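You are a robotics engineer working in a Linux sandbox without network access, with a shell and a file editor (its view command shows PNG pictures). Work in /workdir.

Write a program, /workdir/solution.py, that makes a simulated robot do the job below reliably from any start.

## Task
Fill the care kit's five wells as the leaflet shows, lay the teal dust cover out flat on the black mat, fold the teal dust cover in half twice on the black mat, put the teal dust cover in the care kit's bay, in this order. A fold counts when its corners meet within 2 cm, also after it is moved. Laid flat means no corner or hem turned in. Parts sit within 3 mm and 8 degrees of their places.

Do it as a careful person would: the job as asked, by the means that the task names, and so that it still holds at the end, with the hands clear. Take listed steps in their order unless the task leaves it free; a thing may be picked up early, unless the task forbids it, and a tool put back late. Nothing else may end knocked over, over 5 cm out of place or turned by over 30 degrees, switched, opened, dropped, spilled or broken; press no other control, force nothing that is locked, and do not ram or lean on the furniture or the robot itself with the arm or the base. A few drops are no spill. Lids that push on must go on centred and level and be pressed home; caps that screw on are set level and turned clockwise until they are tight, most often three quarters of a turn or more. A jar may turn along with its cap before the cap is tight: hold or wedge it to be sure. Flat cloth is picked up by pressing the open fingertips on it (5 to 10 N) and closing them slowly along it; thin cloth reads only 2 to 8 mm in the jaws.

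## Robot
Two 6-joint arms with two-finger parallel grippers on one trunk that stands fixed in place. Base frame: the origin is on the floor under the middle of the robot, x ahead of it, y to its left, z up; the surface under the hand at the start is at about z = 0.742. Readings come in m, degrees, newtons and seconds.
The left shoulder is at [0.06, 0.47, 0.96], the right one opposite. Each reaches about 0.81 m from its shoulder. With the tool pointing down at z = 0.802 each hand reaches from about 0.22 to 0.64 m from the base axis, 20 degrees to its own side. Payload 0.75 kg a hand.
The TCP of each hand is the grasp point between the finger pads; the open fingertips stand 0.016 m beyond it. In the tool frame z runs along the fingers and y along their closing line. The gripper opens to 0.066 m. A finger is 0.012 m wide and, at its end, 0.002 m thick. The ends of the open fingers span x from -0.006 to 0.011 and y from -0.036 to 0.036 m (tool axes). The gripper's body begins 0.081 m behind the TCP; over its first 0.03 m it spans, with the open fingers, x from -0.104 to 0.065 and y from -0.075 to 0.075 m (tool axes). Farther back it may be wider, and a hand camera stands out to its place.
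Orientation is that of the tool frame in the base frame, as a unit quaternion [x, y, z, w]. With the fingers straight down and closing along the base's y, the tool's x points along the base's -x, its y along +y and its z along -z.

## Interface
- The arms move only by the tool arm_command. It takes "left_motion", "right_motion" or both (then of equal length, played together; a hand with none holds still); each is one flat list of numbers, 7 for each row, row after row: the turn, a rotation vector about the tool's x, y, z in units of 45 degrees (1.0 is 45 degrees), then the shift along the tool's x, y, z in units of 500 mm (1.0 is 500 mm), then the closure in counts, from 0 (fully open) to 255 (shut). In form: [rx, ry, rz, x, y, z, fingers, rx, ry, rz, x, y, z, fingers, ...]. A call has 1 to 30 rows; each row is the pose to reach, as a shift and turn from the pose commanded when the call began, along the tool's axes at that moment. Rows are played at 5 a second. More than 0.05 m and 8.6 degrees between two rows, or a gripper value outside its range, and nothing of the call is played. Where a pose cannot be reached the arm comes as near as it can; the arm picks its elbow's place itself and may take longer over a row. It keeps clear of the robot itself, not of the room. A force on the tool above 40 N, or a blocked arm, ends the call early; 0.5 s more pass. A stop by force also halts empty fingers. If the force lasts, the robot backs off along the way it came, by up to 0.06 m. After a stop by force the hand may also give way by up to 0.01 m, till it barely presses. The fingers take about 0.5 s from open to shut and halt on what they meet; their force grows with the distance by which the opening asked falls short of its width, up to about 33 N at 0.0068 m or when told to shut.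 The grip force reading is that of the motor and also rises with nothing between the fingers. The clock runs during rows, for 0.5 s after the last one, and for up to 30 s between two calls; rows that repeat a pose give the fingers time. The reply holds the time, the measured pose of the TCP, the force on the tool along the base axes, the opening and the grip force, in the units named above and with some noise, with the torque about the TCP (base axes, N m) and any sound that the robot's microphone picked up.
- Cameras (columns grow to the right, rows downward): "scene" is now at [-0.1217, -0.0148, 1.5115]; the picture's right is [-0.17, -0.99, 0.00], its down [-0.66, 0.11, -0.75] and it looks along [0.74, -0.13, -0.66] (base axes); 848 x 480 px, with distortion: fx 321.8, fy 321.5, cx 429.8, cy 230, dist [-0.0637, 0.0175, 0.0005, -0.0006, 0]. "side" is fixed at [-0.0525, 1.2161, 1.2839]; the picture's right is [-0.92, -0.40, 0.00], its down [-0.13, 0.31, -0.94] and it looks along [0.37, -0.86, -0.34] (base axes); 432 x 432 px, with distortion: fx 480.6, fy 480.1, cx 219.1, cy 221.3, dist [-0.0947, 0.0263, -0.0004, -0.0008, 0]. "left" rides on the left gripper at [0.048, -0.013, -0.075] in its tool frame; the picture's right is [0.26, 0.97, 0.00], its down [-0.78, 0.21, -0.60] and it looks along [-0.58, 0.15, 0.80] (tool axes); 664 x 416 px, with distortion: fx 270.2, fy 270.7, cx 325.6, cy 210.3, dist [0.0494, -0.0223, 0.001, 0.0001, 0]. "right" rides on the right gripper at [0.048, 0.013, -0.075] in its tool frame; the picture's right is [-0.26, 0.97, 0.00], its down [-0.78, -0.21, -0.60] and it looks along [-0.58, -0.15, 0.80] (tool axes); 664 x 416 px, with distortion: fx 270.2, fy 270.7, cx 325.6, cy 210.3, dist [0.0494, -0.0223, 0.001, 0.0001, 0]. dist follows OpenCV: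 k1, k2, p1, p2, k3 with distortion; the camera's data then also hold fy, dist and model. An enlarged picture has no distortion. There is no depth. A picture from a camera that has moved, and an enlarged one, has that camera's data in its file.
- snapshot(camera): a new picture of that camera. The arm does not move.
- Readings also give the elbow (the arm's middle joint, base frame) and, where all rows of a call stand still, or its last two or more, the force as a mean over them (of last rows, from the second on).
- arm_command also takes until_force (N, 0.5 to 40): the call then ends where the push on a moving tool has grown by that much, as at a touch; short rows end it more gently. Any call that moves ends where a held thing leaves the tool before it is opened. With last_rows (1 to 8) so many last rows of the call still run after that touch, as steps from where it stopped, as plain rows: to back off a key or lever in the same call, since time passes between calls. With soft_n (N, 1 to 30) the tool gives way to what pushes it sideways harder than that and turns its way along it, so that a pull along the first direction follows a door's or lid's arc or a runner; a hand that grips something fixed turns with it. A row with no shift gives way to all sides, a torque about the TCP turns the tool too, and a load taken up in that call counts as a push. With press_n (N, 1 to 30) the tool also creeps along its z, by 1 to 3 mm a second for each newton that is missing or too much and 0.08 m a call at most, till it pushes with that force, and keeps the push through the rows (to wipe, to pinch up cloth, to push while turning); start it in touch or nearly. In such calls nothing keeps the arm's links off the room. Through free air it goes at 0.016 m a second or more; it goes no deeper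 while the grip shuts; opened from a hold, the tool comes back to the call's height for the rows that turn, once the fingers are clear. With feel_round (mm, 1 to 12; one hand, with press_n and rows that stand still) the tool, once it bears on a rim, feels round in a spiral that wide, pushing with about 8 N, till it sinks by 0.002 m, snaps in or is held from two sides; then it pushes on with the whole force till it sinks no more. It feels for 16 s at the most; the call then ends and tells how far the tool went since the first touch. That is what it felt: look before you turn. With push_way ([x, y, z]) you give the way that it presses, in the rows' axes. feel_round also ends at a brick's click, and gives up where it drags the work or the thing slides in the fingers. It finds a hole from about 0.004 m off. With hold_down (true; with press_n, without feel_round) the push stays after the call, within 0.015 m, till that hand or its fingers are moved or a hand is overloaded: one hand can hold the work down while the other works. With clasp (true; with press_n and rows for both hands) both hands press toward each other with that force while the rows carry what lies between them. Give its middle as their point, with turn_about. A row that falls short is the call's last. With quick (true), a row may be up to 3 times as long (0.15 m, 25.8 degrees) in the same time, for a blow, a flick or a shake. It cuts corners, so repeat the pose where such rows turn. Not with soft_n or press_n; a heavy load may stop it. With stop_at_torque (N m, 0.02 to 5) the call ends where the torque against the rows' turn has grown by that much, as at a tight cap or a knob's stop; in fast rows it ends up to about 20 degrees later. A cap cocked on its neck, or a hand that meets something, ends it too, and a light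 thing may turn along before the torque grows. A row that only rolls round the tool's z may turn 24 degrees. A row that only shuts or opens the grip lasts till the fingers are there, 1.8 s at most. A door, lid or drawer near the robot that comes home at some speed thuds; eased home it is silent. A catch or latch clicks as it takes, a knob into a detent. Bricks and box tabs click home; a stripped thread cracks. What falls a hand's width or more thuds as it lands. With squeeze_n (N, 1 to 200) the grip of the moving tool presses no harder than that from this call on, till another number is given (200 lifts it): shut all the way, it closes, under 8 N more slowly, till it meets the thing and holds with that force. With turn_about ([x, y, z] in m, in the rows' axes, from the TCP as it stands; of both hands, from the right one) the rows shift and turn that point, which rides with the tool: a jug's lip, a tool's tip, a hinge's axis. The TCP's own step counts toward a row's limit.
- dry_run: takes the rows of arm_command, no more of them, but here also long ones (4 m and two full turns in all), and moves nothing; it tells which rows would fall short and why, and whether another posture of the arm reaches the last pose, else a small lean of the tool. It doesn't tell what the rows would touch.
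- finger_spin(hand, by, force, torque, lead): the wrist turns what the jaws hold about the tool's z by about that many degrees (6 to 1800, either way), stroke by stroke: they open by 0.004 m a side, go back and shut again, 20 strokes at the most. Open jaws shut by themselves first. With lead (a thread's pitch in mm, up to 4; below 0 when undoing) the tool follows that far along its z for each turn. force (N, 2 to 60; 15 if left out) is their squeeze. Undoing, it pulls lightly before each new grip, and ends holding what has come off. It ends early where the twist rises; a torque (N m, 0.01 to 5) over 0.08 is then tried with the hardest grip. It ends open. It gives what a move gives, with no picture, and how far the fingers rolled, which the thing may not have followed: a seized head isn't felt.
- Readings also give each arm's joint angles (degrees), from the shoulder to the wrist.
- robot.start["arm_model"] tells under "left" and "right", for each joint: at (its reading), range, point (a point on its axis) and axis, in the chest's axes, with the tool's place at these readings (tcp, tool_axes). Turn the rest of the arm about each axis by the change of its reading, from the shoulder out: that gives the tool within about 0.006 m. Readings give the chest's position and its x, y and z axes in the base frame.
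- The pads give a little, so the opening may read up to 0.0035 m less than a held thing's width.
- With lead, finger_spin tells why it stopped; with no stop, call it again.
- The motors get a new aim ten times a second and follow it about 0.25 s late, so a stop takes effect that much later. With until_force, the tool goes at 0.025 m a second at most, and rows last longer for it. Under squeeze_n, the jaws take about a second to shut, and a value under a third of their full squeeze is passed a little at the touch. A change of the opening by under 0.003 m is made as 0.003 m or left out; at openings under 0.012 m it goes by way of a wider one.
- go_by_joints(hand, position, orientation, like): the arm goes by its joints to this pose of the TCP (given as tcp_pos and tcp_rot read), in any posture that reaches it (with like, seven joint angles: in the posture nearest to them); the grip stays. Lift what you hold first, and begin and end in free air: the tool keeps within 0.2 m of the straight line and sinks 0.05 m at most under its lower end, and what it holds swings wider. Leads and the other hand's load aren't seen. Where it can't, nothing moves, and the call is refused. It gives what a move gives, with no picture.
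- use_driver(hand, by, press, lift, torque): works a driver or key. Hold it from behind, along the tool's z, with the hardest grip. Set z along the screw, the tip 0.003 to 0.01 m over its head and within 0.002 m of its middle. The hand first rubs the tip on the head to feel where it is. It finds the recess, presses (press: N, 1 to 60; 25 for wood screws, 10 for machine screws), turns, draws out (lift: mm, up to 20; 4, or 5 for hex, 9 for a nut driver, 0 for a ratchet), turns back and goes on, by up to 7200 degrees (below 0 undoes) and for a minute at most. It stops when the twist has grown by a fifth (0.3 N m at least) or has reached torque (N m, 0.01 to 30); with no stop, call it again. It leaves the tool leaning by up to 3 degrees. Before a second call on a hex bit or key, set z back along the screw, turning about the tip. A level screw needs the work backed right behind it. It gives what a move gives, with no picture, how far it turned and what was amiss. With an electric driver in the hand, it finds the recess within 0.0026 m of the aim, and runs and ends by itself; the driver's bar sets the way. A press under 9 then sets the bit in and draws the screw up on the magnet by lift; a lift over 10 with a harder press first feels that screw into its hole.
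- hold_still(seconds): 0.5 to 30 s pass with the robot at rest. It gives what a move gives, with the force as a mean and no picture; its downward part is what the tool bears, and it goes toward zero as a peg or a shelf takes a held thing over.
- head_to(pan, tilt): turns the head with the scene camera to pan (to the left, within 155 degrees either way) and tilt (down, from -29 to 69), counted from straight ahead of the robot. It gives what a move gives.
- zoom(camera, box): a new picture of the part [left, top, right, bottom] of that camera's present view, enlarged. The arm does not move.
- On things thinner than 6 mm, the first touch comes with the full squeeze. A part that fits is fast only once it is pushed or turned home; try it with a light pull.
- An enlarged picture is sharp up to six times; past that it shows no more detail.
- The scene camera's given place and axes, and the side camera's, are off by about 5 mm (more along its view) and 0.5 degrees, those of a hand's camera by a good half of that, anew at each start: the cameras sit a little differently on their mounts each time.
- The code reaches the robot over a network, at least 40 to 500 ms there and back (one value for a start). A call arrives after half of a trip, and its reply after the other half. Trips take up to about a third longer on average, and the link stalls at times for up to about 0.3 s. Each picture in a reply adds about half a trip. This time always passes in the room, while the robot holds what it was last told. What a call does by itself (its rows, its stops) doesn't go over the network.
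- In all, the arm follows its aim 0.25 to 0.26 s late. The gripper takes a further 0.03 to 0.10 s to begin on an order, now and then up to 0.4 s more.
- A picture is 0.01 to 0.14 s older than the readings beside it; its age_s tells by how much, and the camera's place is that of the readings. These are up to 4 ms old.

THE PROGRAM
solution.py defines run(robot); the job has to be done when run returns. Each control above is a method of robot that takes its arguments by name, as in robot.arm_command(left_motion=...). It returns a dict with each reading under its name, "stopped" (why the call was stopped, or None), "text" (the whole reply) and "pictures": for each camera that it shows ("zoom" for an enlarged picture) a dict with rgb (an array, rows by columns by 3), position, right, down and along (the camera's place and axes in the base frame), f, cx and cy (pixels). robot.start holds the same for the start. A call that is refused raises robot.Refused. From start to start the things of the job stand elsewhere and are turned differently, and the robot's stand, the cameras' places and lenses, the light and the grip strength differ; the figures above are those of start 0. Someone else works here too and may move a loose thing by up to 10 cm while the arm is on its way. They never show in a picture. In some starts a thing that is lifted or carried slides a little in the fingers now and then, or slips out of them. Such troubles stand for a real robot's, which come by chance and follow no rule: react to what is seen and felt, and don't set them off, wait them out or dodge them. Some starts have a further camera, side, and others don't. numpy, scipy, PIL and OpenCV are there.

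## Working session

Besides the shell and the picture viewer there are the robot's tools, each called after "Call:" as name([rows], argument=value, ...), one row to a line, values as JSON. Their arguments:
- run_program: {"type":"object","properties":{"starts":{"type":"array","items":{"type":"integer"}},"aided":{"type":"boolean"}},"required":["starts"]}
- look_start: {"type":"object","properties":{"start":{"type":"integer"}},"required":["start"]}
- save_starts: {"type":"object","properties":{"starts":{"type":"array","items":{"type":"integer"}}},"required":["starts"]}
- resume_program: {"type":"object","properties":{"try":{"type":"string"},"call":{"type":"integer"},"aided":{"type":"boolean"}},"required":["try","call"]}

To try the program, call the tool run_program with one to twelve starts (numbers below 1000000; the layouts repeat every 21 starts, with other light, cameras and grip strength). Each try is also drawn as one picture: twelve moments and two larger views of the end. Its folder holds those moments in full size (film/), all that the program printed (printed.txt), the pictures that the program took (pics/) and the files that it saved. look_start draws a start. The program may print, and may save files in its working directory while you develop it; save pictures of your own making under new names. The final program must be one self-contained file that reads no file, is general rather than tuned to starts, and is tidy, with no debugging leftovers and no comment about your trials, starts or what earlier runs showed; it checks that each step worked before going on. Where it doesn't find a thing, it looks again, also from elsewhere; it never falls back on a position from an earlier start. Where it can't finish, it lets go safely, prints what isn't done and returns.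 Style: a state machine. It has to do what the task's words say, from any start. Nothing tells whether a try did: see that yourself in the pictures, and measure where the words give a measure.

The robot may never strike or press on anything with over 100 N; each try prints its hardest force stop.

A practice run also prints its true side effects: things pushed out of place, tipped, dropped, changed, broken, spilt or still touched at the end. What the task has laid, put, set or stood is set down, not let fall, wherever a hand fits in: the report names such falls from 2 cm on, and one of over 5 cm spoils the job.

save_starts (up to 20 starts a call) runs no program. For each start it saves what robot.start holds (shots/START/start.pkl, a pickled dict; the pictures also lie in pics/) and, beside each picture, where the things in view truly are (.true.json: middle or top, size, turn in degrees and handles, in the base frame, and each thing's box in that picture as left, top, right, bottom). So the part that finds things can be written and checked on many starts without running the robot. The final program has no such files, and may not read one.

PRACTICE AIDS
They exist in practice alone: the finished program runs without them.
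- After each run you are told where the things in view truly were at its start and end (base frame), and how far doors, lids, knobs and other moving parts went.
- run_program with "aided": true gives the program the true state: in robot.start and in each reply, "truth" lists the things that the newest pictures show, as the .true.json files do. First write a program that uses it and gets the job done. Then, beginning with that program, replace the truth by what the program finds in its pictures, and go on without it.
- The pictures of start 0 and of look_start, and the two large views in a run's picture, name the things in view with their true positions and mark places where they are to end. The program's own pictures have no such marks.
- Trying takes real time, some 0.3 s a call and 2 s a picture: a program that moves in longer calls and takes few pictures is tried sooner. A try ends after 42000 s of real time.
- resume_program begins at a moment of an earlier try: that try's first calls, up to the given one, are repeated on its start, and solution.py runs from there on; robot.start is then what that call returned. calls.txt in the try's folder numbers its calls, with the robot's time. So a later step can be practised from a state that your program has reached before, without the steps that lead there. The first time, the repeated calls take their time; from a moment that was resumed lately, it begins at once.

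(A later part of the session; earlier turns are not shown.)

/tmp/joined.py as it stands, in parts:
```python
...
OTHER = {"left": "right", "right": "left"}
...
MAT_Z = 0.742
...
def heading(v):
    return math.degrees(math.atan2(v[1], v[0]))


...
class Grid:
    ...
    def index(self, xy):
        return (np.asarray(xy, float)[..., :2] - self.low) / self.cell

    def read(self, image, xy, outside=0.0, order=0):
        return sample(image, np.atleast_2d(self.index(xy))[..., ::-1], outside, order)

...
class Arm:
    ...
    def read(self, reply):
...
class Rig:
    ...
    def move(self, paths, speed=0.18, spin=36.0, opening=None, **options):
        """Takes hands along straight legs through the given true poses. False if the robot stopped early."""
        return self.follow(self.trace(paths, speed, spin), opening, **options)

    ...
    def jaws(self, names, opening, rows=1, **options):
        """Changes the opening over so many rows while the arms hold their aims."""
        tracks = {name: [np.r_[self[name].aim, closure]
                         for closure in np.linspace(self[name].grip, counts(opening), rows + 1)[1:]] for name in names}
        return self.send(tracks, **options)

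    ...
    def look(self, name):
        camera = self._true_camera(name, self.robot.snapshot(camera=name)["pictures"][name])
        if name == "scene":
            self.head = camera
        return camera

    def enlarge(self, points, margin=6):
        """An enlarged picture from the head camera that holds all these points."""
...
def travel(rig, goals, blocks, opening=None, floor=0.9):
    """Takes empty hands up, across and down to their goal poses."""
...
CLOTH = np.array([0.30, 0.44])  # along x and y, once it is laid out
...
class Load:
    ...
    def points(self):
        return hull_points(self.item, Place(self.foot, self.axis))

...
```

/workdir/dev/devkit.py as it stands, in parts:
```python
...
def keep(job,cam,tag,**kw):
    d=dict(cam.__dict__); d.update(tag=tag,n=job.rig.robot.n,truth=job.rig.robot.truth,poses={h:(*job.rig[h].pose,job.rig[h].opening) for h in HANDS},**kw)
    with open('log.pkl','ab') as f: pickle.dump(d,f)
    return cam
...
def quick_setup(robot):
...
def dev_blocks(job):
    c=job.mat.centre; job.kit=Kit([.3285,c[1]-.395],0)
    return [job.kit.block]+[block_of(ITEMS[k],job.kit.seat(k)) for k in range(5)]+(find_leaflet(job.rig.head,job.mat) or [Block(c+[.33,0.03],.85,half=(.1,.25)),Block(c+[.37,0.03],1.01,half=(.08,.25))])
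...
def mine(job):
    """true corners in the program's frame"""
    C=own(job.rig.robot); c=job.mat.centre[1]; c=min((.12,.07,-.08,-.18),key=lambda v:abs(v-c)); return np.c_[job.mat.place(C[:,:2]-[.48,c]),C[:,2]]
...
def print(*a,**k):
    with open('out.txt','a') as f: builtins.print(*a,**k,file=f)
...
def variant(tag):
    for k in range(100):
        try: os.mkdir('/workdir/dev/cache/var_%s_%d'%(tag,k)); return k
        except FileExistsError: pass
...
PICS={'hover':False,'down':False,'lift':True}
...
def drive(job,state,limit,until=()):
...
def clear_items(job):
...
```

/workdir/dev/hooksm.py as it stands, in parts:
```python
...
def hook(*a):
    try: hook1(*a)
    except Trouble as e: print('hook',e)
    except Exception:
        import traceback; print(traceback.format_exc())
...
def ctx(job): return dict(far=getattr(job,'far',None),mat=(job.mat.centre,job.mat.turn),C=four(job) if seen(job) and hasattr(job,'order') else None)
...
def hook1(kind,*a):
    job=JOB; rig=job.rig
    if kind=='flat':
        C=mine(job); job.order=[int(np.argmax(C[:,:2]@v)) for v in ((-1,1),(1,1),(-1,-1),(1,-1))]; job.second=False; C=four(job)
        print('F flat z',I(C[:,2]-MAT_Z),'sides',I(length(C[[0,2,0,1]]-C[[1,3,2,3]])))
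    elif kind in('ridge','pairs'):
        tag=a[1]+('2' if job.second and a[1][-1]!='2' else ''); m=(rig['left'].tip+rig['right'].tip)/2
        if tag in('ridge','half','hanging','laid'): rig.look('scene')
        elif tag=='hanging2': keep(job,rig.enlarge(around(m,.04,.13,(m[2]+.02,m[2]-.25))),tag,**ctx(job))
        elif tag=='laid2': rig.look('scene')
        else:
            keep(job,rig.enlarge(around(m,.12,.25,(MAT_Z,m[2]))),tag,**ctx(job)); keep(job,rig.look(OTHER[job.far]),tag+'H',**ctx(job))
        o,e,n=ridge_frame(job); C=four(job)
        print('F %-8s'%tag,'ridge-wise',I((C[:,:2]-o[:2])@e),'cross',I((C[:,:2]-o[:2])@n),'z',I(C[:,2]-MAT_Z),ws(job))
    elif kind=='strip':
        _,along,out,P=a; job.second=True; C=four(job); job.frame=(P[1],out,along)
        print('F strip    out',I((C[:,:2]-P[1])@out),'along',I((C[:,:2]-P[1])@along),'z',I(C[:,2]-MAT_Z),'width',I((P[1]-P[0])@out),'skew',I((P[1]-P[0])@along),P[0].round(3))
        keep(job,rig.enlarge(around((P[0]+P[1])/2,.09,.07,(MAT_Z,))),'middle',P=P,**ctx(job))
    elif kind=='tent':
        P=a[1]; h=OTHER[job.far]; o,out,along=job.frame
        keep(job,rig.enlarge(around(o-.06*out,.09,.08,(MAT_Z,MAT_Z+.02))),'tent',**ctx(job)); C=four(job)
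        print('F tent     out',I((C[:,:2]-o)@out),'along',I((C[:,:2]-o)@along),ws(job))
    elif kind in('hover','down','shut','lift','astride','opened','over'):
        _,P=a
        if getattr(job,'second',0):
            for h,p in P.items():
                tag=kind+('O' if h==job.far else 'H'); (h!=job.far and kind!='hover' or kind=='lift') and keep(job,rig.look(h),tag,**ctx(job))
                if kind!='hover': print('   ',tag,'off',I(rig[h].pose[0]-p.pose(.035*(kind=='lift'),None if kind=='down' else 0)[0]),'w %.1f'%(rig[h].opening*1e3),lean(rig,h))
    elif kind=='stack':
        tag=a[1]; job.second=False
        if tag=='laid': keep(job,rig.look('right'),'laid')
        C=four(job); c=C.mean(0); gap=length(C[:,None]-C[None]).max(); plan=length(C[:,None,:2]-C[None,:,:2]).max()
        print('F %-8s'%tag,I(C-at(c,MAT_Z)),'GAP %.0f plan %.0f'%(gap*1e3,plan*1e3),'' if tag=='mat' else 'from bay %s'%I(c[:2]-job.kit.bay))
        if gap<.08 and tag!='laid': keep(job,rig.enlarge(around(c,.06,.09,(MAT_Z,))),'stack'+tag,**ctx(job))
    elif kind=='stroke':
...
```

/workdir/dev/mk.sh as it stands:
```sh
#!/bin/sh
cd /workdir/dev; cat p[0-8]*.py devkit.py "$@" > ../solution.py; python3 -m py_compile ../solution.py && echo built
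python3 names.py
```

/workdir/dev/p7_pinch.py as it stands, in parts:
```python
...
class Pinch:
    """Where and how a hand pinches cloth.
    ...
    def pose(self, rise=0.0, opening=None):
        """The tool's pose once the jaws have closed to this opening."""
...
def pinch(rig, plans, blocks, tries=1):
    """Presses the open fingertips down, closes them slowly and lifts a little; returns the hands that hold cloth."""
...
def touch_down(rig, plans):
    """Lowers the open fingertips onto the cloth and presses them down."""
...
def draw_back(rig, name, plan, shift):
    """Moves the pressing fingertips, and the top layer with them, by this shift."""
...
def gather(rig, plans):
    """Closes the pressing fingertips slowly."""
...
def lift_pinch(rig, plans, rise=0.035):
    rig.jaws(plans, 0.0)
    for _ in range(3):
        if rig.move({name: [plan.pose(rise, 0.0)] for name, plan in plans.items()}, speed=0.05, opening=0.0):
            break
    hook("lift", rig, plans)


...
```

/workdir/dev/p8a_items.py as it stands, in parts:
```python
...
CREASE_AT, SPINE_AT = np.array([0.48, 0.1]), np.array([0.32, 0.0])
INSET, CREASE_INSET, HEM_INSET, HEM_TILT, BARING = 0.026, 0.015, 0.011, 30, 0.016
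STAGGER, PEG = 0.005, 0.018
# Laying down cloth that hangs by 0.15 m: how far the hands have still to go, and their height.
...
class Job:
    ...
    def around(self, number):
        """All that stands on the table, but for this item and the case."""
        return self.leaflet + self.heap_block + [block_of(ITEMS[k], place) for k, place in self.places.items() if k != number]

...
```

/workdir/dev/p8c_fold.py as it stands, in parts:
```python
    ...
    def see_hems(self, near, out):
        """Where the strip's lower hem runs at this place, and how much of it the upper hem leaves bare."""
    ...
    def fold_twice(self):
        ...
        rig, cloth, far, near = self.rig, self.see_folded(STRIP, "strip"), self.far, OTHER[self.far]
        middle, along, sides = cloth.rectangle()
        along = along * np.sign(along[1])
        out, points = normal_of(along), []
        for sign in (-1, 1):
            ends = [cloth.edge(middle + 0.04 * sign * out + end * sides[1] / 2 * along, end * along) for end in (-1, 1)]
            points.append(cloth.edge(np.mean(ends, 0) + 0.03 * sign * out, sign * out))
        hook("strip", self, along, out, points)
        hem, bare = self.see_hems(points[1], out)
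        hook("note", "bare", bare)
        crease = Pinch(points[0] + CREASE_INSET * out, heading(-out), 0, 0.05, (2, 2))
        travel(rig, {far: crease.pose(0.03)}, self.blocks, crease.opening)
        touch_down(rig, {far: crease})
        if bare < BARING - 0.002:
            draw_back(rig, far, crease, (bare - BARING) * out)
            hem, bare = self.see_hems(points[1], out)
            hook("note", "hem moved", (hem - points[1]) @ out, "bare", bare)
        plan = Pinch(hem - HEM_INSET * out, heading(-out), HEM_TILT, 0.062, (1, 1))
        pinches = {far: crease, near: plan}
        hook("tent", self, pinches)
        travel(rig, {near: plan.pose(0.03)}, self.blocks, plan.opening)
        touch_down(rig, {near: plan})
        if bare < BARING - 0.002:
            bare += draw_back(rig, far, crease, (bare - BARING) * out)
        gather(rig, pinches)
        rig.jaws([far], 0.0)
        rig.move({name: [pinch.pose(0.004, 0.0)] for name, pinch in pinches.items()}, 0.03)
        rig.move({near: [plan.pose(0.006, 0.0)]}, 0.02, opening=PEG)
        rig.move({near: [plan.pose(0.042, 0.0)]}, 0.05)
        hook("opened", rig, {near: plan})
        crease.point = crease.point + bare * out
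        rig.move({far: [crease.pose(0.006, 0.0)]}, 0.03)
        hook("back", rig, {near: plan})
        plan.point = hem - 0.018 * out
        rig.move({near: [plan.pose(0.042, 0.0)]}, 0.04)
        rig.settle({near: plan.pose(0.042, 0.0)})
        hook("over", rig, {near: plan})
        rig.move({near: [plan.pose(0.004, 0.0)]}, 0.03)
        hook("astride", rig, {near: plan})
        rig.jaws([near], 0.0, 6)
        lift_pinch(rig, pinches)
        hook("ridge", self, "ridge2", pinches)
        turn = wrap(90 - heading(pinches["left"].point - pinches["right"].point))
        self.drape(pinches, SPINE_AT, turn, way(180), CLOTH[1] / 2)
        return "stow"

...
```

View /workdir/pics/a.png

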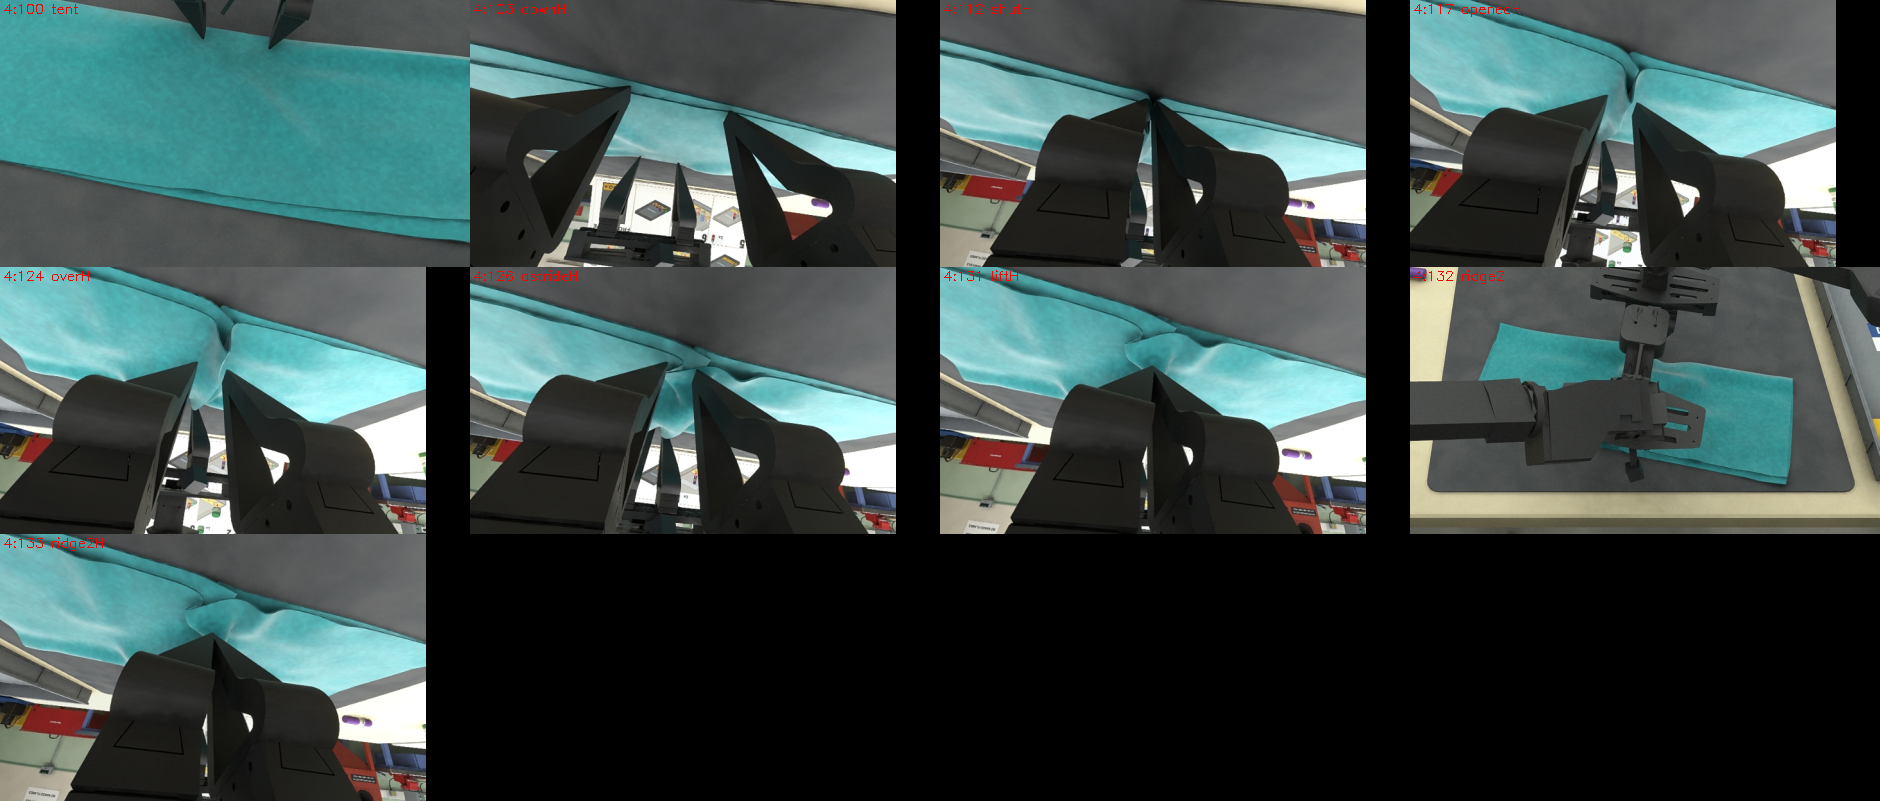

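```bash
cd /workdir/dev; cat exp49.py; cat devkit.py
```

```text
_flat=Job.lies_flat
Job.lies_flat=lambda self,cloth,slack: cloth.area>.975*CLOTH.prod() and (_flat(self,cloth,.022) or self.ironed)
def run(robot):
    global JOB,REACH_UNDER,OVERHANG,DRAPE
    spy,job,rig=quick_setup(robot); JOB=job; PICS.clear()
    G=((.033,((.055,.023,.02),(.055,.023,-.02),(0,.023,-.02),(0,.014,-.005),(0,.003,.002))),
       (.037,((.055,.022,.02),(.055,.022,-.026),(0,.022,-.026),(0,.019,-.014),(0,.016,-.007))))
    D=(DRAPE,((.225,.16),(.215,.143),(.185,.127),(.14,.105),(.09,.072),(.049,.034),(.03,.014),(.02,.01),(0,.008)))
    k=variant('r99'); job.blocks=dev_blocks(job); clear_items(job); limit=spy.t+560; state='inspect'
    while spy.t<limit and state:
        (OVERHANG,REACH_UNDER),DRAPE=G[k%2],D[k//2%2]; print('F CYCLE grip',k%2,'drape',k//2%2); k+=1
        if drive(job,state,limit+60,('fold_once',))!='fold_once': return
        state=drive(job,'fold_once',limit+250,('recover','inspect'))
        if state is None:
            job.tail=mine(job)[:,:2].mean(0); state='unfold'

# ================= DEV
import pickle, time, os, json, io, glob
np.set_printoptions(precision=4,suppress=True,linewidth=200)
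class Spy:
    def __init__(s,robot): s._r=robot; s.start=robot.start; s.Refused=robot.Refused; s.n=0; s.truth=robot.start.get('truth'); s.t=robot.start.get('t',0); s.last=robot.start
    def __getattr__(s,k):
        f=getattr(s._r,k)
        def g(**kw):
            s.n+=1; r=f(**kw)
            if r.get('truth'): s.truth=r['truth']
            if 't' in r: s.t=r['t']; s.last=r
            if r.get('stopped'): print('   [stopped]',s.n,r['stopped'])
            for line in str(r.get('text','')).split('\n'):
                if 'out of reach' in line and k!='dry_run': print('   [reply]',s.n,line[:200])
            for key in r:
                if 'short' in key or 'sound' in key or 'hear' in key: print('   [reply]',s.n,key,r[key])
            return r
        return g
    def thing(s,n):
        for t in s.truth or []:
            if n in t['name']: return t
LOG=[]
def keep(job,cam,tag,**kw):
    d=dict(cam.__dict__); d.update(tag=tag,n=job.rig.robot.n,truth=job.rig.robot.truth,poses={h:(*job.rig[h].pose,job.rig[h].opening) for h in HANDS},**kw)
    with open('log.pkl','ab') as f: pickle.dump(d,f)
    return cam
def start_key(robot):
    s=robot.start['pictures']['scene']; return '%.1f_%.1f_%.1f'%(s['f'],s['cx'],s['cy'])
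def ckpt(job,**kw):
    rig=job.rig; spy=rig.robot; rig.robot=None; head=rig.head
    if head is not None: rig.head=copy.copy(head); rig.head.rgb=None
    with open('ckpt_%d.pkl'%spy.n,'wb') as f: pickle.dump(dict(key=np.r_[spy.t,spy.last['left_tcp_pos'],spy.last['right_tcp_pos']],n=spy.n,blob=dumps(job),kw=kw),f)
    rig.robot=spy; rig.head=head
class _P(pickle.Pickler):
    def persistent_id(s,o):
        if isinstance(o,type) and globals().get(o.__name__) is o and o.__module__==Job.__module__: return o.__name__
class _U(pickle.Unpickler):
    def persistent_load(s,n): return globals()[n]
def dumps(o):
    b=io.BytesIO(); _P(b,protocol=2).dump(o); return b.getvalue()
def loads(b): return _U(io.BytesIO(b)).load()
def resumed(robot):
    st=robot.start; key=np.r_[st['t'],st['left_tcp_pos'],st['right_tcp_pos']]; best=None
    for fn in glob.glob('/workdir/runs/*/ckpt_*.pkl'):
        d=pickle.load(open(fn,'rb')); e=abs(d['key']-key)@np.r_[.01,np.ones(6)]
        if best is None or e<best[0]: best=e,fn,d
    print('resumed from',best[:2]); job=loads(best[2]['blob']); spy=Spy(robot); spy.n=best[2]['n']; job.rig.robot=spy; job.rig.note(dict(st,stopped=None)); job.kw=best[2]['kw']
    return spy,job,job.rig
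def use_cal(job,fn):
    d=pickle.load(open(fn,'rb')); rig=job.rig
    for h in HANDS: rig[h].fit=d[h]
    job.mat=Mat(*d['mat']); rig.head_turn,rig.head_shift=d['head']; rig.look('scene')
def quick_setup(robot):
    if robot.start['t']>0: return resumed(robot)
    spy=Spy(robot); job=Job(spy); rig=job.rig; fn='/workdir/dev/cache/cal_%s.pkl'%start_key(robot)
    job.survey()
    if os.path.exists(fn): use_cal(job,fn)
    else:
        job.calibrate(); d={h:rig[h].fit for h in HANDS}; d['mat']=(job.mat.centre,job.mat.turn); d['head']=(rig.head_turn,rig.head_shift)
        pickle.dump(d,open('cal_%s.pkl'%start_key(robot),'wb'))
    return spy,job,rig
def dev_blocks(job):
    c=job.mat.centre; job.kit=Kit([.3285,c[1]-.395],0)
    return [job.kit.block]+[block_of(ITEMS[k],job.kit.seat(k)) for k in range(5)]+(find_leaflet(job.rig.head,job.mat) or [Block(c+[.33,0.03],.85,half=(.1,.25)),Block(c+[.37,0.03],1.01,half=(.08,.25))])
def gaps(job,tag):
    t=job.rig.robot.thing('cover')
    if t is None: return print(tag,'no truth')
    C=np.array(t['own_corners']); D=length(C[:,None]-C[None]); P=length(C[:,None,:2]-C[None,:,:2])
    print('G %-9s n%d t%.0f top %.3f rel %s max %.0f plan %.0f sides %s w %s'%(tag,job.rig.robot.n,job.rig.robot.t,t['top_z'],np.round((C-np.r_[C[:,:2].mean(0),MAT_Z])*1e3).astype(int).tolist(),D.max()*1e3,P.max()*1e3,np.round(length(C-np.roll(C,-1,0))*1e3).astype(int),[round(job.rig[h].opening*1e3,1) for h in HANDS]))
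def mine(job):
    """true corners in the program's frame"""
    C=own(job.rig.robot); c=job.mat.centre[1]; c=min((.12,.07,-.08,-.18),key=lambda v:abs(v-c)); return np.c_[job.mat.place(C[:,:2]-[.48,c]),C[:,2]]
def frame(job,tag,origin=None,bay=False):
    if job.rig.robot.thing('cover') is None or job.along is None or tag in('ridge','hanging'): return
    C=mine(job); F=np.array([job.along,job.out]) if not(bay or tag=='laid') else np.array([[0,1],[-SIDE[job.turner],0]])
    o=C[:,:2].mean(0) if origin is None else origin[:2]; R=np.c_[(C[:,:2]-o)@F.T,C[:,2]-MAT_Z]*1e3
    if tag=='strip':
        i=int(np.argmin(C[:,0])); job.order=[i,i^1,3-(i^1),3-i]
    R=R[getattr(job,'order',[0,1,2,3])]; print('F %-8s'%tag,R.round().astype(int).tolist(),'w',[round(job.rig[h].opening*1e3,1) for h in HANDS])
def own(spy): return np.array(spy.thing('cover')['own_corners'])
def status(rig,h,goal=None,tag=''):
    a=rig[h]; p,R=a.pose
    print('%s n%d t%.1f %s tip'%(tag,rig.robot.n,rig.robot.t,h[0]),a.tip,'' if goal is None else 'err %s %s dq %s'%(((p-goal[0])*1e3).round(1),np.degrees(rotvec(R@goal[1].T)).round(1),np.degrees(a.q-a.solve(*goal,a.q)).round(2)),'F',a.force,'w',a.opening,lean(rig,h))

import builtins
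def print(*a,**k):
    with open('out.txt','a') as f: builtins.print(*a,**k,file=f)
def cover(spy):
    t=spy.thing('cover')
    return None if t is None else 'open %.2f top %.3f corners %s'%(t['lies_open'],t['top_z'],t['own_corners'])
_send=Rig.send
def _logged_send(self,tracks,**o):
    ok=_send(self,tracks,**o)
    with open('joints.pkl','ab') as f:
        pickle.dump(dict(n=self.robot.n,ok=ok,moved=list(tracks),**{h:(self[h].aim.copy(),self[h].q.copy(),self[h].force,np.array(self.robot.last[h+'_torque']),self[h].adrift,self[h].jacobian(*[self[h].chain(self[h].q)[i] for i in (0,2,3)]),self[h].load(*[self[h].chain(self[h].q)[i] for i in (0,2,3)])) for h in HANDS}),f)
    return ok
Rig.send=_logged_send
def variant(tag):
    for k in range(100):
        try: os.mkdir('/workdir/dev/cache/var_%s_%d'%(tag,k)); return k
        except FileExistsError: pass
def lean(rig,h): R=rig[h].pose[1]; return 'bank %.2f tilt %.2f'%(np.degrees(np.arcsin(R[2,1])),np.degrees(np.arcsin(R[2,0])))
def corners_txt(spy):
    t=spy.thing('cover')
    if t is None: return None
    C=np.array(t['own_corners']); return 'open %.2f top %.3f %s sides %s diag %s'%(t['lies_open'],t['top_z'],C.tolist(),length(C-np.roll(C,-1,0)).round(3),length(C[:2]-C[2:]).round(3))
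PICS={'hover':False,'down':False,'lift':True}
def item_truth(spy,k):
    t=spy.thing(('tub','bottle','tap tube','gun','vial')[k] if k else 'grease tub'); return t and (t['centre'],t['tilt'])
def in_hand(job):
    t=item_truth(job.rig.robot,job.number); l=job.load
    return t and 'true-believed %s tilt %s believed %.1f'%(((np.array(t[0])-middle_of(l.item,l.place))*1e3).round(0),t[1],np.degrees(np.arccos(min(1,l.place.axis[2]))))
def hook(kind,*a):
    if kind=='kit': job,cam,sh=a; keep(job,cam,'kit'); print('  kit',job.kit.centre,round(job.kit.turn,2),sh.round(2),'true bay',(job.rig.robot.thing('bay') or {}).get('top'))
    elif kind=='left': keep(a[0],a[1],'left')
    elif kind=='seated' and (length(a[2])>.004 or a[3]<.38): job,k,d,sh=a; print('  seated?',k,(d*1e3).round(1),round(sh,2),item_truth(job.rig.robot,k))
    elif kind=='found':
        job,k,f=a
        if job.places[k].axis[2]<.99 or max(x[0] for x in f)<1.5: print('  found',k,[round(x[0],2) for x in f],job.places[k],item_truth(job.rig.robot,k))
    elif kind=='plan': v=a[0].move; print('  PLAN',a[0].number,v.name,'packs' if v.packs else v.goal,'lean %.0f az %.0f > %.0f'%(np.degrees(np.arccos(min(1,-v.take[2,2]))),azimuth_of(v.take),azimuth_of(v.put)))
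    elif kind=='grasp': job,cam,p,q,sh=a; keep(job,cam,'grasp%d%s'%(job.number,job.move.name[0])); print('  hover shift',((q.foot-p.foot)*1e3).round(1),'share %.2f'%sh,q.axis,item_truth(job.rig.robot,job.number))
    elif kind=='at': job,pose=a; print('  at err',((job.load.arm.pose[0]-pose[0])*1e3).round(1),'hold',job.load.foot,job.load.axis)
    elif kind=='over': job,cam=a; keep(job,cam,'over%d%s'%(job.number,job.move.name[0]),load=tuple(job.load.place)); print('  over w %.4f'%job.load.arm.opening,in_hand(job))
    elif kind=='review': l,m,f,sw=a; print('  review match %.2f slide %.1f swing %d'%(m,(f-l.foot)@l.axis*1e3,sw))
    elif kind in('held','home'):
        job=a[0]; cam=a[1]; keep(job,cam,'%s%d%s'%(kind,job.number,job.move.name[0]),load=tuple(job.load.place)); print('  ',kind,in_hand(job))
    elif kind=='astray': rig,h,q=a; print('  ASTRAY',h,np.degrees(rig[h].q-q).round(1))
    elif kind=='wells': job,k,sh=a; print('  wells',((k.seat(job.number).foot-job.kit.seat(job.number).foot)*1e3).round(1),round(k.turn-job.kit.turn,2),sh.round(2))
    elif kind=='lowered': job,p=a; l=job.load; print('  lowered %.3f err'%p.foot[2],((l.place.foot-p.foot)*1e3).round(1),'tilt',np.degrees(l.place.axis[:2]).round(1),'F',l.arm.force,'w',l.arm.opening)
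    elif kind=='felt': print('  FELT',in_hand(a[0]))
    elif kind in('hover','down','shut','lift'):
        rig,P=a
        for h,p in P.items():
            if kind=='hover': print('  PINCH',h,'cost %.2f'%p.cost,p.point,'w %.3f az %.0f tilt %.0f'%(p.opening,p.azimuth,p.tilt),p.layers,p.still)
            else: status(rig,h,None,'  '+kind+' off %s'%((rig[h].pose[0]-p.pose(.035*(kind=='lift'),None if kind=='down' else 0)[0])*1e3).round(1))
            if PICS.get(kind): keep(JOB,rig.look(h),kind+h[0])
    elif kind=='open':
        rig,P=a; print('  opened',corners_txt(rig.robot))
        for h in P: keep(JOB,rig.look(h),kind+h[0])
    elif kind=='see':
        job,cam,tag=a; keep(job,cam,tag); print('SEE',tag,job.rig.robot.n,corners_txt(job.rig.robot),'area',job.cloth and round(job.cloth.area,4))
        if tag in('strip','rough','packet'): gaps(job,tag); print('   rect',job.cloth.rectangle())
    elif kind=='stage': gaps(a[0],a[1]); frame(a[0],a[1])
    elif kind=='note': print('  ',*a)
    elif kind=='eye':
        job,h,tag=a; keep(job,job.rig.look(h),tag,along=job.along,out=job.out,turner=h,mat=(job.mat.centre,job.mat.turn)); frame(job,tag,job.rig[h].tip)
    elif kind=='both':
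        job,h,tag=a; tip=job.rig[h].tip; kw=dict(along=job.along,out=job.out,tail=job.tail,turner=h,mat=(job.mat.centre,job.mat.turn))
        keep(job,job.rig.enlarge(np.array([tip+[dx,dy,dz] for dx in(-.08,.08) for dy in(-.1,.1) for dz in(-.02,.03)])),tag+'H',**kw)
        keep(job,job.rig.look(h),tag,**kw); frame(job,tag,tip)
    elif kind=='corner':
        job,cam,tag,near,c=a; keep(job,cam,tag); F=np.array([job.along,job.out]); print('  corner',tag,'-guess',((c-near)@F.T*1e3).round()); frame(job,tag,c)
    elif kind=='stack':
        job,tag=a; C=mine(job); c=C.mean(0); frame(job,tag,None,tag=='bay')
        if length(C-c).max()<.06:
            keep(job,job.rig.enlarge(at(c[:2]+[[-.08,-.1],[.06,.1],[-.08,.1],[.06,-.1]],MAT_Z)),'stack'+tag)
            if tag=='bay':
                travel(job.rig,{'right':leaned(job.rig['right'],at(c[:2]+[.035,-.03],MAT_Z+.075),attitude(-45))},job.blocks,FULL_OPENING); keep(job,job.rig.look('right'),'close'); job.park()
    elif kind=='jib':
        job,O,ex,ey=a; F=np.array([at(ex,0),at(unit(ey),0),UP]); O=at(O,MAT_Z)
        print('  JIB tip',(F@(job.rig['right'].tip-O)*1e3).round().astype(int),'corners',((own(job.rig.robot)-O)@F.T*1e3).round().astype(int).tolist())
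    elif kind=='half':
        job=a[0]; m=(job.rig['left'].tip+job.rig['right'].tip)/2; keep(job,job.rig.enlarge(np.array([m+[dx,dy,dz] for dx in(-.17,.15) for dy in(-.27,.27) for dz in(0,-.1)])),'half'); gaps(job,'half')
    elif kind=='ridge':
        gaps(a[0],'ridge')
    elif kind=='hanging' and not PICS.get('hanging'): gaps(a[0],'hanging')
    elif kind=='hanging':
        job=a[0]; m=(job.rig['left'].tip+job.rig['right'].tip)/2; d=job.rig['left'].tip-m; d=d+unit(d)*.04; keep(job,job.rig.enlarge(np.array([m+d+[0,0,.02],m-d+[0,0,.02],m+d+[-.02,0,-.19],m-d+[-.02,0,-.19]])),'hanging'); gaps(job,'hanging')
    elif kind=='hung':
        job=a[0]; y=job.mat.centre[1]; keep(job,job.rig.enlarge(np.array([[.205,y-.28,1.02],[.205,y+.28,1.02],[.205,y,.72]])),'hung'); print('HUNG',corners_txt(job.rig.robot),[job.rig[h].opening for h in HANDS])
    elif kind=='laid':
        job=a[0]; C=mine(job); print('LAID',[(np.round((C[np.argmin(length(C-job.rig[h].tip))]-job.rig[h].tip)*[1,SIDE[h],1]*1e3).tolist(),round(job.rig[h].opening*1e3,1)) for h in HANDS])
    elif kind=='folded':
        job,goals=a
        for h in goals: status(job.rig,h,None,'  folded goal %s'%goals[h]); keep(job,job.rig.look(h),'folded'+h[0])
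        print('  ',corners_txt(job.rig.robot))
    elif kind=='bay':
        job=a[0]; x,y=job.kit.bay; keep(job,job.rig.enlarge(at([[x-.25,y-.16],[x-.25,y+.16],[x+.2,y-.16],[x+.2,y+.16]],MAT_Z)),'bay'); print('BAY',corners_txt(job.rig.robot)); gaps(job,'bay')
ITEM_STATES=('next_item','search','plan_item','grasp','deliver','set_down','insert','recover_item')
def drive(job,state,limit,until=()):
    global JOB; JOB=job; spy=job.rig.robot; import traceback; fails=0
    while state and spy.t<limit and state not in until:
        print('== STATE',state,spy.n,'t %.0f'%spy.t); ckpt(job,state=state)
        try: state=getattr(job,state)()
        except Trouble as e:
            print('SLIP' if isinstance(e,Slip) else 'TROUBLE',e); fails+=1
            state=None if state.startswith('recover') or fails>9 else 'recover_item' if state in ITEM_STATES else 'recover'
        except Exception: print(traceback.format_exc()); break
    print('== END',state,spy.n,spy.t); ckpt(job,state=state); return state
def clear_items(job):
    rig=job.rig; arm=rig['left']; c=job.mat.centre[1]; P=[]
    for k in range(5):
        t=item_truth(rig.robot,k)
        if t and t[0][1]<c+.42: P.append((np.array(t[0][:2]),ITEMS[k].radius))
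    path=[]
    for p,r in sorted(P,key=lambda e:-e[0][1]):
        w=ITEMS[0].radius; a=p-[0,r+.018]; b=np.array([np.clip(p[0],.33,.66),c+.45])
        path+=[leaned(arm,at(s,z),attitude(-90,0),.58) for s,z in((a,.87),(a,.752),(b,.752),(b-[0,.02],.87))]
    if not path: return
    try:
        travel(rig,{'left':path[0]},job.blocks,.006)
        for i in range(0,len(path),4):
            if not rig.move({'left':path[i:i+4]},.22): rig.move({'left':[lifted(arm,arm.pose,.9)]})
    except Trouble as e: print('clear',e)
    job.park()
```

```bash
cd /workdir/dev; cat p7_stroke.py; sed -n 40,110p p8a_items.py
```

```text
class Stroke:
    """One finger pins the layers down, by bite inside a corner, while the other sweeps along the way out to its tip."""

    def __init__(self, arm, corner, out, bite, layers, steepest, still, tilt):
        self.arm, self.corner, self.out, self.bite = arm, corner, out, bite
        self.steepest, self.still, self.tilt = math.radians(steepest), still, tilt
        self.pin, self.pile = corner - bite * out, min(LAYER * layers, 0.007)
        self.azimuth, self.widest = heading(out) + 90 * still, min(bite + 0.011, 0.062)

    def pose(self, opening, sweeping=0.0, rise=0.0):
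        """The pose at this opening, with the sweeping finger so high above the mat, or as near to that as it comes."""
        bank = float(np.clip(math.atan2(self.pile - sweeping, max(opening, 0.004)), -self.steepest, self.steepest))
        height = self.pile - opening * math.sin(bank) / 2 + 0.002 * abs(math.sin(bank))
        height += 0.005 * abs(math.sin(math.radians(self.tilt))) + rise
        return tip_pose(at(self.pin + self.out * opening * math.cos(bank) / 2, MAT_Z + height),
                        attitude(self.azimuth, self.tilt, self.still * math.degrees(bank)))

    def carried(self, spot, height, turn):
        """The pose with the shut fingers at this spot, turned by so much and as upright as the reach allows."""
        return leaned(self.arm, at(spot, MAT_Z + height), attitude(self.azimuth + turn), 0.58)


def plan_stroke(rig, name, corner, out, bite, layers, blocks, onward=None):
    """The best stroke for this hand at the corner; onward gives the poses that it must then be able to go through."""
    arm, options, bank = rig[name], [], min(6 * layers, 24)
    for off, share, still, tilt in itertools.product(range(-32, 33, 8), (1, 0.75, 0.5), (1, -1), range(-48, 49, 4)):
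        stroke = Stroke(arm, corner, way(heading(out) + off), bite, layers, share * bank, still, tilt)
        swing = wrap(stroke.azimuth - arm.bearing(corner))
        if abs(swing) < 165 and arm.stretch(*stroke.pose(0.0)) < 0.588:
            poses = [stroke.pose(opening) for opening in (stroke.widest, 0.015, 0.0)]
            stretch = max(arm.stretch(*pose) for pose in poses)
            cost = (off / 14) ** 2 + 4 * (1 - share) + (tilt / 25) ** 2 + (swing / 80) ** 2 + 80 * max(stretch - 0.57, 0)
            options += [(cost, stroke, poses)] * bool(stretch < 0.588)
    for bend, (_, stroke, poses) in itertools.product((0.5, 0.3), sorted(options, key=lambda option: option[0])):
        if any(hand_gap(pose, opening, blocks) < 0.004 or least_gap([DECK], pose[0] + BODY_POINTS @ pose[1].T) < 0.02
               for pose, opening in zip(poses, (stroke.widest, 0.015, 0.0))):
            continue
        postures = [arm.posture(*pose) for pose in poses]
        if all(q is not None and abs(q[5]) < 2.88 and q[4] > bend and forearm_gap(arm, q, blocks) > 0.01 for q in postures):
            try:
                if onward is not None:
                    rig.trace({name: onward(stroke)}, 0.2, 60, {name: postures[-1]})
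                return stroke
            except Trouble:
                continue
    raise Trouble(f"the {name} hand cannot work at the corner at {np.round(corner, 3)}")


def play_strokes(rig, strokes, keys):
    """Takes the hands through keys of (rows to get there, share of the widest opening, the sweeping finger's
    height over the pinning one or None for on the mat, height of both, force)."""
    tracks, shares = {}, []
    for name, stroke in strokes.items():
        arm, postures = rig[name], [rig[name].q]
        marks = np.array([(share, 0.0 if over is None else stroke.pile + over, *rest) for _, share, over, *rest in keys])
        steps = np.vstack([np.linspace(a, b, key[0] + 1)[1:] for a, b, key in zip(marks, marks[1:], keys[1:])])
        for share, sweeping, rise, _ in steps:
            q = arm.solve(*stroke.pose(share * stroke.widest, sweeping, rise), postures[-1])
            postures.append(postures[-1] if q is None else q)
        tracks[name], shares = rig.aims(name, postures), steps[:, 0]
        for row, q, (share, _, _, force) in zip(tracks[name], postures[1:], steps):
            pos, _, points, ways = arm.chain(q)
            row[:6] -= force * Arm.jacobian(pos, points, ways)[2] / STIFFNESS
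            row[6] = counts(share * stroke.widest)
    done = 0
    while done < len(shares) and not rig.send({name: track[done:] for name, track in tracks.items()}):
        reached = np.mean([rig[name].opening / stroke.widest for name, stroke in strokes.items()])
        done = max(done + 3, int(np.argmin(abs(shares - reached))))


def scoop(rig, stroke, blocks, least):
    """Sweeps the jaws shut along the mat until they hold cloth of at least this thickness; False if they never do."""
    name, strokes = stroke.arm.name, {stroke.arm.name: stroke}
    travel(rig, {name: stroke.pose(stroke.widest, 0.0, 0.03)}, blocks, stroke.widest)
    play_strokes(rig, strokes, [(0, 1, None, 0.03, 0), (5, 1, None, 0, 0), (1, 1, None, 0, PRESS)])
    for _ in range(3):
        hook("stroke", rig, strokes, "down")
        play_strokes(rig, strokes, [(0, 1, None, 0, PRESS), (14, 0, None, 0, 0.7 * PRESS)])
        rig.jaws([name], 0.0)
        hook("stroke", rig, strokes, "shut")
        if stroke.arm.opening > least:
            return True
        play_strokes(rig, strokes, [(0, 0, 0, 0, 3), (6, 1, 0.008, 0, 4), (2, 1, None, 0, PRESS)])
    return False


def iron(rig, strokes, blocks):
    """Pins the cloth with shut fingers and opens them, so that one strokes the corner out flat."""
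    travel(rig, {name: stroke.pose(0.0, stroke.pile, 0.04) for name, stroke in strokes.items()}, blocks, 0.0, 0.8)
    play_strokes(rig, strokes, [(0, 0, 0, 0.04, 0), (5, 0, 0, 0, 0), (1, 0, 0, 0, PRESS)])
    play_strokes(rig, strokes, [(0, 0, 0, 0, PRESS), (3, 0.3, 0.003, 0, PRESS), (7, 1, 0.003, 0, PRESS)])
    rig.move({name: [stroke.pose(stroke.widest, stroke.pile, 0.045)] for name, stroke in strokes.items()}, 0.08)
    hook("stroke", rig, strokes, "ironed")
        for pan, tilt in ((0, 48), (-15, 44), (15, 44), (0, 56)):
            rig.turn_head(pan, tilt)
            mat = find_mat(rig.look("scene"))
            if mat is None:
                continue
            camera = rig.enlarge(at(mat.outline(0.04), MAT_Z))
            fitted = fit_head(camera, mat)
            if fitted is not None:
                true, self.mat = fitted
                rig.head_turn, rig.head_shift = camera.axes.T @ true.axes, (true.pos - camera.pos) @ camera.axes
                rig.head = rig.head.placed(true.axes, true.pos)
                return "calibrate"
        raise Trouble("the black mat is not in sight")

    def calibrate(self):
        rig = self.rig
        for name in HANDS:
            arm, cameras = rig[name], []
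            for attempt in range(3):
                for q, _ in lookouts(arm, self.mat, 10 if attempt == 0 else 6, attempt):
                    rig.jump(name, q)
                    cameras.append(rig.look(name))
                misfit = fit_arm(arm, self.mat, cameras)
                if misfit < 0.5:
                    break
            else:
                raise Trouble(f"the {name} arm could not be calibrated")
            print(f"{name} arm calibrated to {misfit:.2f} px")
            rig.jump(name, arm.posture(*self.rest_pose(name)))
        return "next_item"

    def resting(self, names):
        """The rest poses of those of these hands that are elsewhere."""
        return {name: self.rest_pose(name) for name in names if length(self.rig[name].pose[0] - self.rest_pose(name)[0]) > 0.04}

    def park(self, names=HANDS):
        if self.resting(names):
            travel(self.rig, self.resting(names), self.blocks)

    # ------------------------------------------------------------ filling the wells

    def on_table(self, point):
        x, y = self.mat.local(point)
        return -0.24 < x < 0.42 and abs(y) < 0.7 and all(block.aside(np.asarray(point)) > 0 for block in self.leaflet)

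    def base_at(self, point):
        """The height of what would bear a thing here; None off the table."""
        if not self.on_table(point):
            return None
        if self.kit.block.aside(point) < 0:
            return FLOOR_Z if (point[:2] - self.kit.centre) @ self.kit.axes[0] > 0.035 else WELL_Z + 0.002
        return MAT_Z if (abs(self.mat.local(point)) < MAT_HALF).all() else TABLE_Z

    def around(self, number):
        """All that stands on the table, but for this item and the case."""
        return self.leaflet + self.heap_block + [block_of(ITEMS[k], place) for k, place in self.places.items() if k != number]

    def screens(self, kit):
        return [hull_points(ITEMS[k], kit.seat(k), WELL_Z - FLOOR_Z + 0.004) for k in self.packed]

    def see_half(self, side):
        corners = self.mat.place([[x, side * y] for x in (-0.24, 0.27) for y in (-0.1, 0.66)])
        return self.rig.enlarge(np.vstack([at(corners, TABLE_Z), at(corners, TABLE_Z + 0.08)]))

    def see_kit(self):
        """Finds the case; returns the picture that shows it."""
        for side in (-1, 1, -1):
            camera = self.see_half(side)
            for guess in filter(None, (find_kit(camera, self.on_table), self.kit)):
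                kit, shares = fit_kit(camera, guess, self.screens(guess))
                if shares.sum() > 1.2:
```

```bash
cd /workdir/dev; python3 - <<'E'
s=open('p8c_fold.py').read()
a=s.index('        hem, bare = self.see_hems(points[1], out)\n        hook("note", "bare"'); b=s.index('        lift_pinch(rig, pinches)\n        hook("ridge", self, "ridge2"')
s=s[:a]+'''        hem, bare = self.see_hems(points[1], out)
        hook("note", "bare", bare)
        crease = Pinch(points[0] + CREASE_INSET * out, heading(-out), 0, CREASE_OPENING, (2, 2))
        plan = Pinch(hem - np.clip(bare - 0.002, 0.009, 0.012) * out, heading(-out), HEM_TILT, 0.062, (1, 1))
        pinches = {far: crease, near: plan}
        travel(rig, {name: pinch.pose(0.03) for name, pinch in pinches.items()}, self.blocks,
               {name: pinch.opening for name, pinch in pinches.items()})
        if bare < 0.01:
            touch_down(rig, {far: crease})
            bare += draw_back(rig, far, crease, (bare - BARING) * out) - 0.003
            touch_down(rig, {near: plan})
        else:
            touch_down(rig, pinches)
        gather(rig, pinches)
        rig.jaws([far], 0.0)
        rig.move({name: [pinch.pose(0.004, 0.0)] for name, pinch in pinches.items()}, 0.03)
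        rig.move({near: [plan.pose(0.008, 0.0)]}, 0.02, opening=PEG)
        hook("opened", rig, {near: plan})
        crease.point = crease.point + (bare - 0.002) * out
        rig.move({far: [crease.pose(0.006, 0.0)]}, 0.03)
        plan.point = hem - 0.018 * out
        rig.move({near: [plan.pose(0.008, 0.0)]}, 0.03)
        hook("astride", rig, {near: plan})
        rig.jaws([near], 0.0, 4)
'''+s[b:]
open('p8c_fold.py','w').write(s)
s=open('p8a_items.py').read()
s=s.replace("STAGGER, PEG = 0.005, 0.018","STAGGER, PEG, CREASE_OPENING = 0.0084, 0.022, 0.05").replace("0.026, 0.015, 0.011, 30, 0.016","0.026, 0.013, 0.011, 30, 0.016")
open('p8a_items.py','w').write(s)
s=open('hooksm.py').read()
s=s.replace("(h!=job.far and kind!='hover' or kind=='lift') and keep","(h!=job.far and kind in('down','opened','astride')) and keep")
s=s.replace("""            keep(job,rig.enlarge(around(m,.12,.25,(MAT_Z,m[2]))),tag,**ctx(job)); keep(job,rig.look(OTHER[job.far]),tag+'H',**ctx(job))""","""            keep(job,rig.enlarge(around(m,.12,.25,(MAT_Z,m[2]))),tag,**ctx(job))""")
s=s.replace("if tag in('ridge','half','hanging','laid'): rig.look('scene')","if tag=='ridge': keep(job,rig.enlarge(around(m,.17,.25,(MAT_Z,m[2]))),tag,**ctx(job))\n        elif tag in('half','hanging'): return\n        elif tag=='laid': rig.look('scene')")
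s=s.replace("""        keep(job,rig.enlarge(around((P[0]+P[1])/2,.09,.07,(MAT_Z,))),'middle',P=P,**ctx(job))\n""","")
open('hooksm.py','w').write(s)
E
cat > exp52.py <<'E'
_flat=Job.lies_flat
Job.lies_flat=lambda self,cloth,slack: cloth.area>.975*CLOTH.prod() and (_flat(self,cloth,.022) or self.ironed)
def run(robot):
    global JOB,PEG,CREASE_OPENING
    spy,job,rig=quick_setup(robot); JOB=job; PICS.clear()
    V=((.020,.046),(.028,.046),(.020,.054),(.028,.054))
    k=variant('r110'); job.blocks=dev_blocks(job); clear_items(job); limit=spy.t+480; state='inspect'
    while spy.t<limit and state:
        PEG,CREASE_OPENING=V[k%4]; print('F CYCLE',V[k%4]); k+=1
        if drive(job,state,limit+60,('fold_once',))!='fold_once': return
        state=drive(job,'fold_once',limit+250,('recover','inspect'))
        job.second=False
        if state is None:
            job.tail=mine(job)[:,:2].mean(0); state='unfold'
E
./mk.sh hooksm.py exp52.py; cat mock52.py
```

```text
built
undefined []
from mock47 import *
exec(sys.argv[2],G)
for n in eval(sys.argv[1]):
    m,job,c=real(n); print('=====',n,c,job.mat.centre); x,y=job.mat.centre
    job.cloth=find_cloth(top_camera(rect(x-.165,x+.135,y-.215,y+.225),c)); state='fold_once'
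    def see(tag):
        s=SIDE[job.far]
        if tag=='strip': t=G['CREASE_AT']*[1,s]; e=way(180+s*G['STRIP_TURN']); n=normal_of(e)*.22; e=e*.148
        else: t=G['SPINE_AT']; e=way(0)*.215; n=way(90)*.075
        return find_cloth(top_camera(np.array([t+n,t-n,t-n+e,t+n+e]),c))
    job.see_cloth=see
    while state:
        try:
            k0=len(m.trace); s0=state; state=getattr(job,state)(); print('  ',s0,report(m,job,k0))
        except Trouble as e: print('  ',s0,'TROUBLE',e); break
        except Exception: traceback.print_exc(limit=-4); break
```

```bash
cd /workdir/dev; timeout 500 python3 mock52.py "[0,1,2,4]" "Job.see_hems=lambda self,near,out:(near,.014)" 2>&1 | cut -c1-250 | tail -40
```

```text
===== 0 0.12 [0.4804 0.1259]
   fold_once t32 g67 b100 l str 0.452 q5 0.73 ln 3 r str 0.585 q5 1.12 ln 10
   fold_twice TROUBLE there is no clear way for the hand
===== 1 0.07 [0.4834 0.0737]
   fold_once t32 g68 b100 l str 0.480 q5 0.76 ln 1 r str 0.587 q5 1.09 ln 12
   fold_twice TROUBLE there is no clear way for the hand
===== 2 -0.18 [ 0.4753 -0.1775]
   fold_once t33 g58 b100 l str 0.586 q5 0.96 ln 15 r str 0.453 q5 0.72 ln 4
   fold_twice TROUBLE there is no clear way for the hand
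===== 4 -0.08 [ 0.4824 -0.0839]
   fold_once t32 g57 b100 l str 0.586 q5 1.04 ln 10 r str 0.473 q5 0.73 ln 3
   fold_twice TROUBLE there is no clear way for the hand
```

```bash
cd /workdir/dev; sed -n 60,139p p4_plan.py
```

```text
def forearm_gap(arm, q, blocks):
    points = arm.true_chain(q)[2]
    line = np.linspace(points[2], points[4], 8)
    return min(line[:, 2].min() - MAT_Z, least_gap(blocks, line)) - 0.045


def between_hands(first, second, opening=0.03):
    """The least distance between two hands."""
    if length(first[0] - second[0]) > 0.55:
        return 0.1
    gaps = []
    for one, two in ((first, second), (second, first)):
        local = (one[0] + np.vstack([BODY_POINTS, finger_points(opening)]) @ one[1].T - two[0]) @ two[1]
        for low, high in HAND_BOXES:
            gaps.append(length(np.maximum(np.maximum(low - local, local - high), 0)).min())
    return min(min(gaps), length(first[0] - second[0]) - opening - 0.02)


def leaned(arm, tip, axes, stretch=0.575):
    """The pose with the fingers' ends at tip, its axes swung away from the shoulder just enough to reach there."""
    pivot = at(-normal_of(way(arm.bearing(tip))), 0.0)
    poses = [tip_pose(tip, rot(pivot * math.radians(swing)) @ axes) for swing in range(0, 112, 2)]
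    stretches = np.array([arm.stretch(*pose) for pose in poses])
    return poses[int(np.argmax(stretches <= max(stretch, stretches.min())))]


def lifted(arm, pose, z):
    """The pose, raised to at least this height of the fingers' ends."""
    tip = pose[0] + pose[1] @ TIP
    return leaned(arm, at(tip, z), pose[1], max(0.585, arm.stretch(*pose))) if tip[2] < z else pose


def route(rig, goals, blocks, floors, load=None):
    """Postures that take hands up, across at the lowest clear one of these heights, and down to their goal poses.

    load holds the points, in the tool's frame, of what a hand carries.
    """
    best = None
    for floor in floors:
        try:
            rise = rig.trace({name: [lifted(rig[name], rig[name].pose, floor)] for name in goals}, 0.2, 38)
            above = {name: rig[name].posture(*lifted(rig[name], goal, floor)) for name, goal in goals.items()}
            if any(q is None for q in above.values()):
                continue
            descent = rig.trace({name: [goal] for name, goal in goals.items()}, 0.18, 38, above)
        except Trouble:
            continue
        rows = 1 + int(max(np.max(abs(above[name] - rise[name][-1]) / np.radians([4.5, 5, 7, 8, 8, 8])) for name in goals))
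        across = {name: np.linspace(rise[name][-1], above[name], rows + 1) for name in goals}
        gap = 1.0
        for k in range(rows + 1):
            poses = {name: rig[name].true_chain(across[name][k] if name in goals else rig[name].q)[:2] for name in HANDS}
            gap = min([gap, between_hands(*poses.values())] + [hand_gap(poses[name], 0.05, blocks) for name in goals])
            for name in goals if load is not None else ():
                points = poses[name][0] + load @ poses[name][1].T
                gap = min(gap, least_gap(blocks, points), points[:, 2].min() - MAT_Z)
        if best is None or gap > best[0]:
            best = gap, {name: rise[name][:-1] + list(across[name]) + descent[name][1:] for name in goals}
        if gap > 0.018:
            break
    if best is None or best[0] < 0.005:
        raise Trouble("there is no clear way for the hand")
    return best[1]


def travel(rig, goals, blocks, opening=None, floor=0.9):
    """Takes empty hands up, across and down to their goal poses."""
    for _ in range(3):
        for name in goals:
            arm = rig[name]
            if arm.adrift:
                tip = at(arm.tip, max(arm.tip[2], floor))
                rig.move({name: [leaned(arm, tip, arm.pose[1])]})
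                rig.jump(name, arm.q)
        postures = route(rig, goals, blocks, (floor, floor + 0.07, floor + 0.15))
        if rig.follow(postures, opening):
            return rig.arrive(postures)
    raise Trouble(f"the hand was stopped on its way: {rig.stopped}")
```

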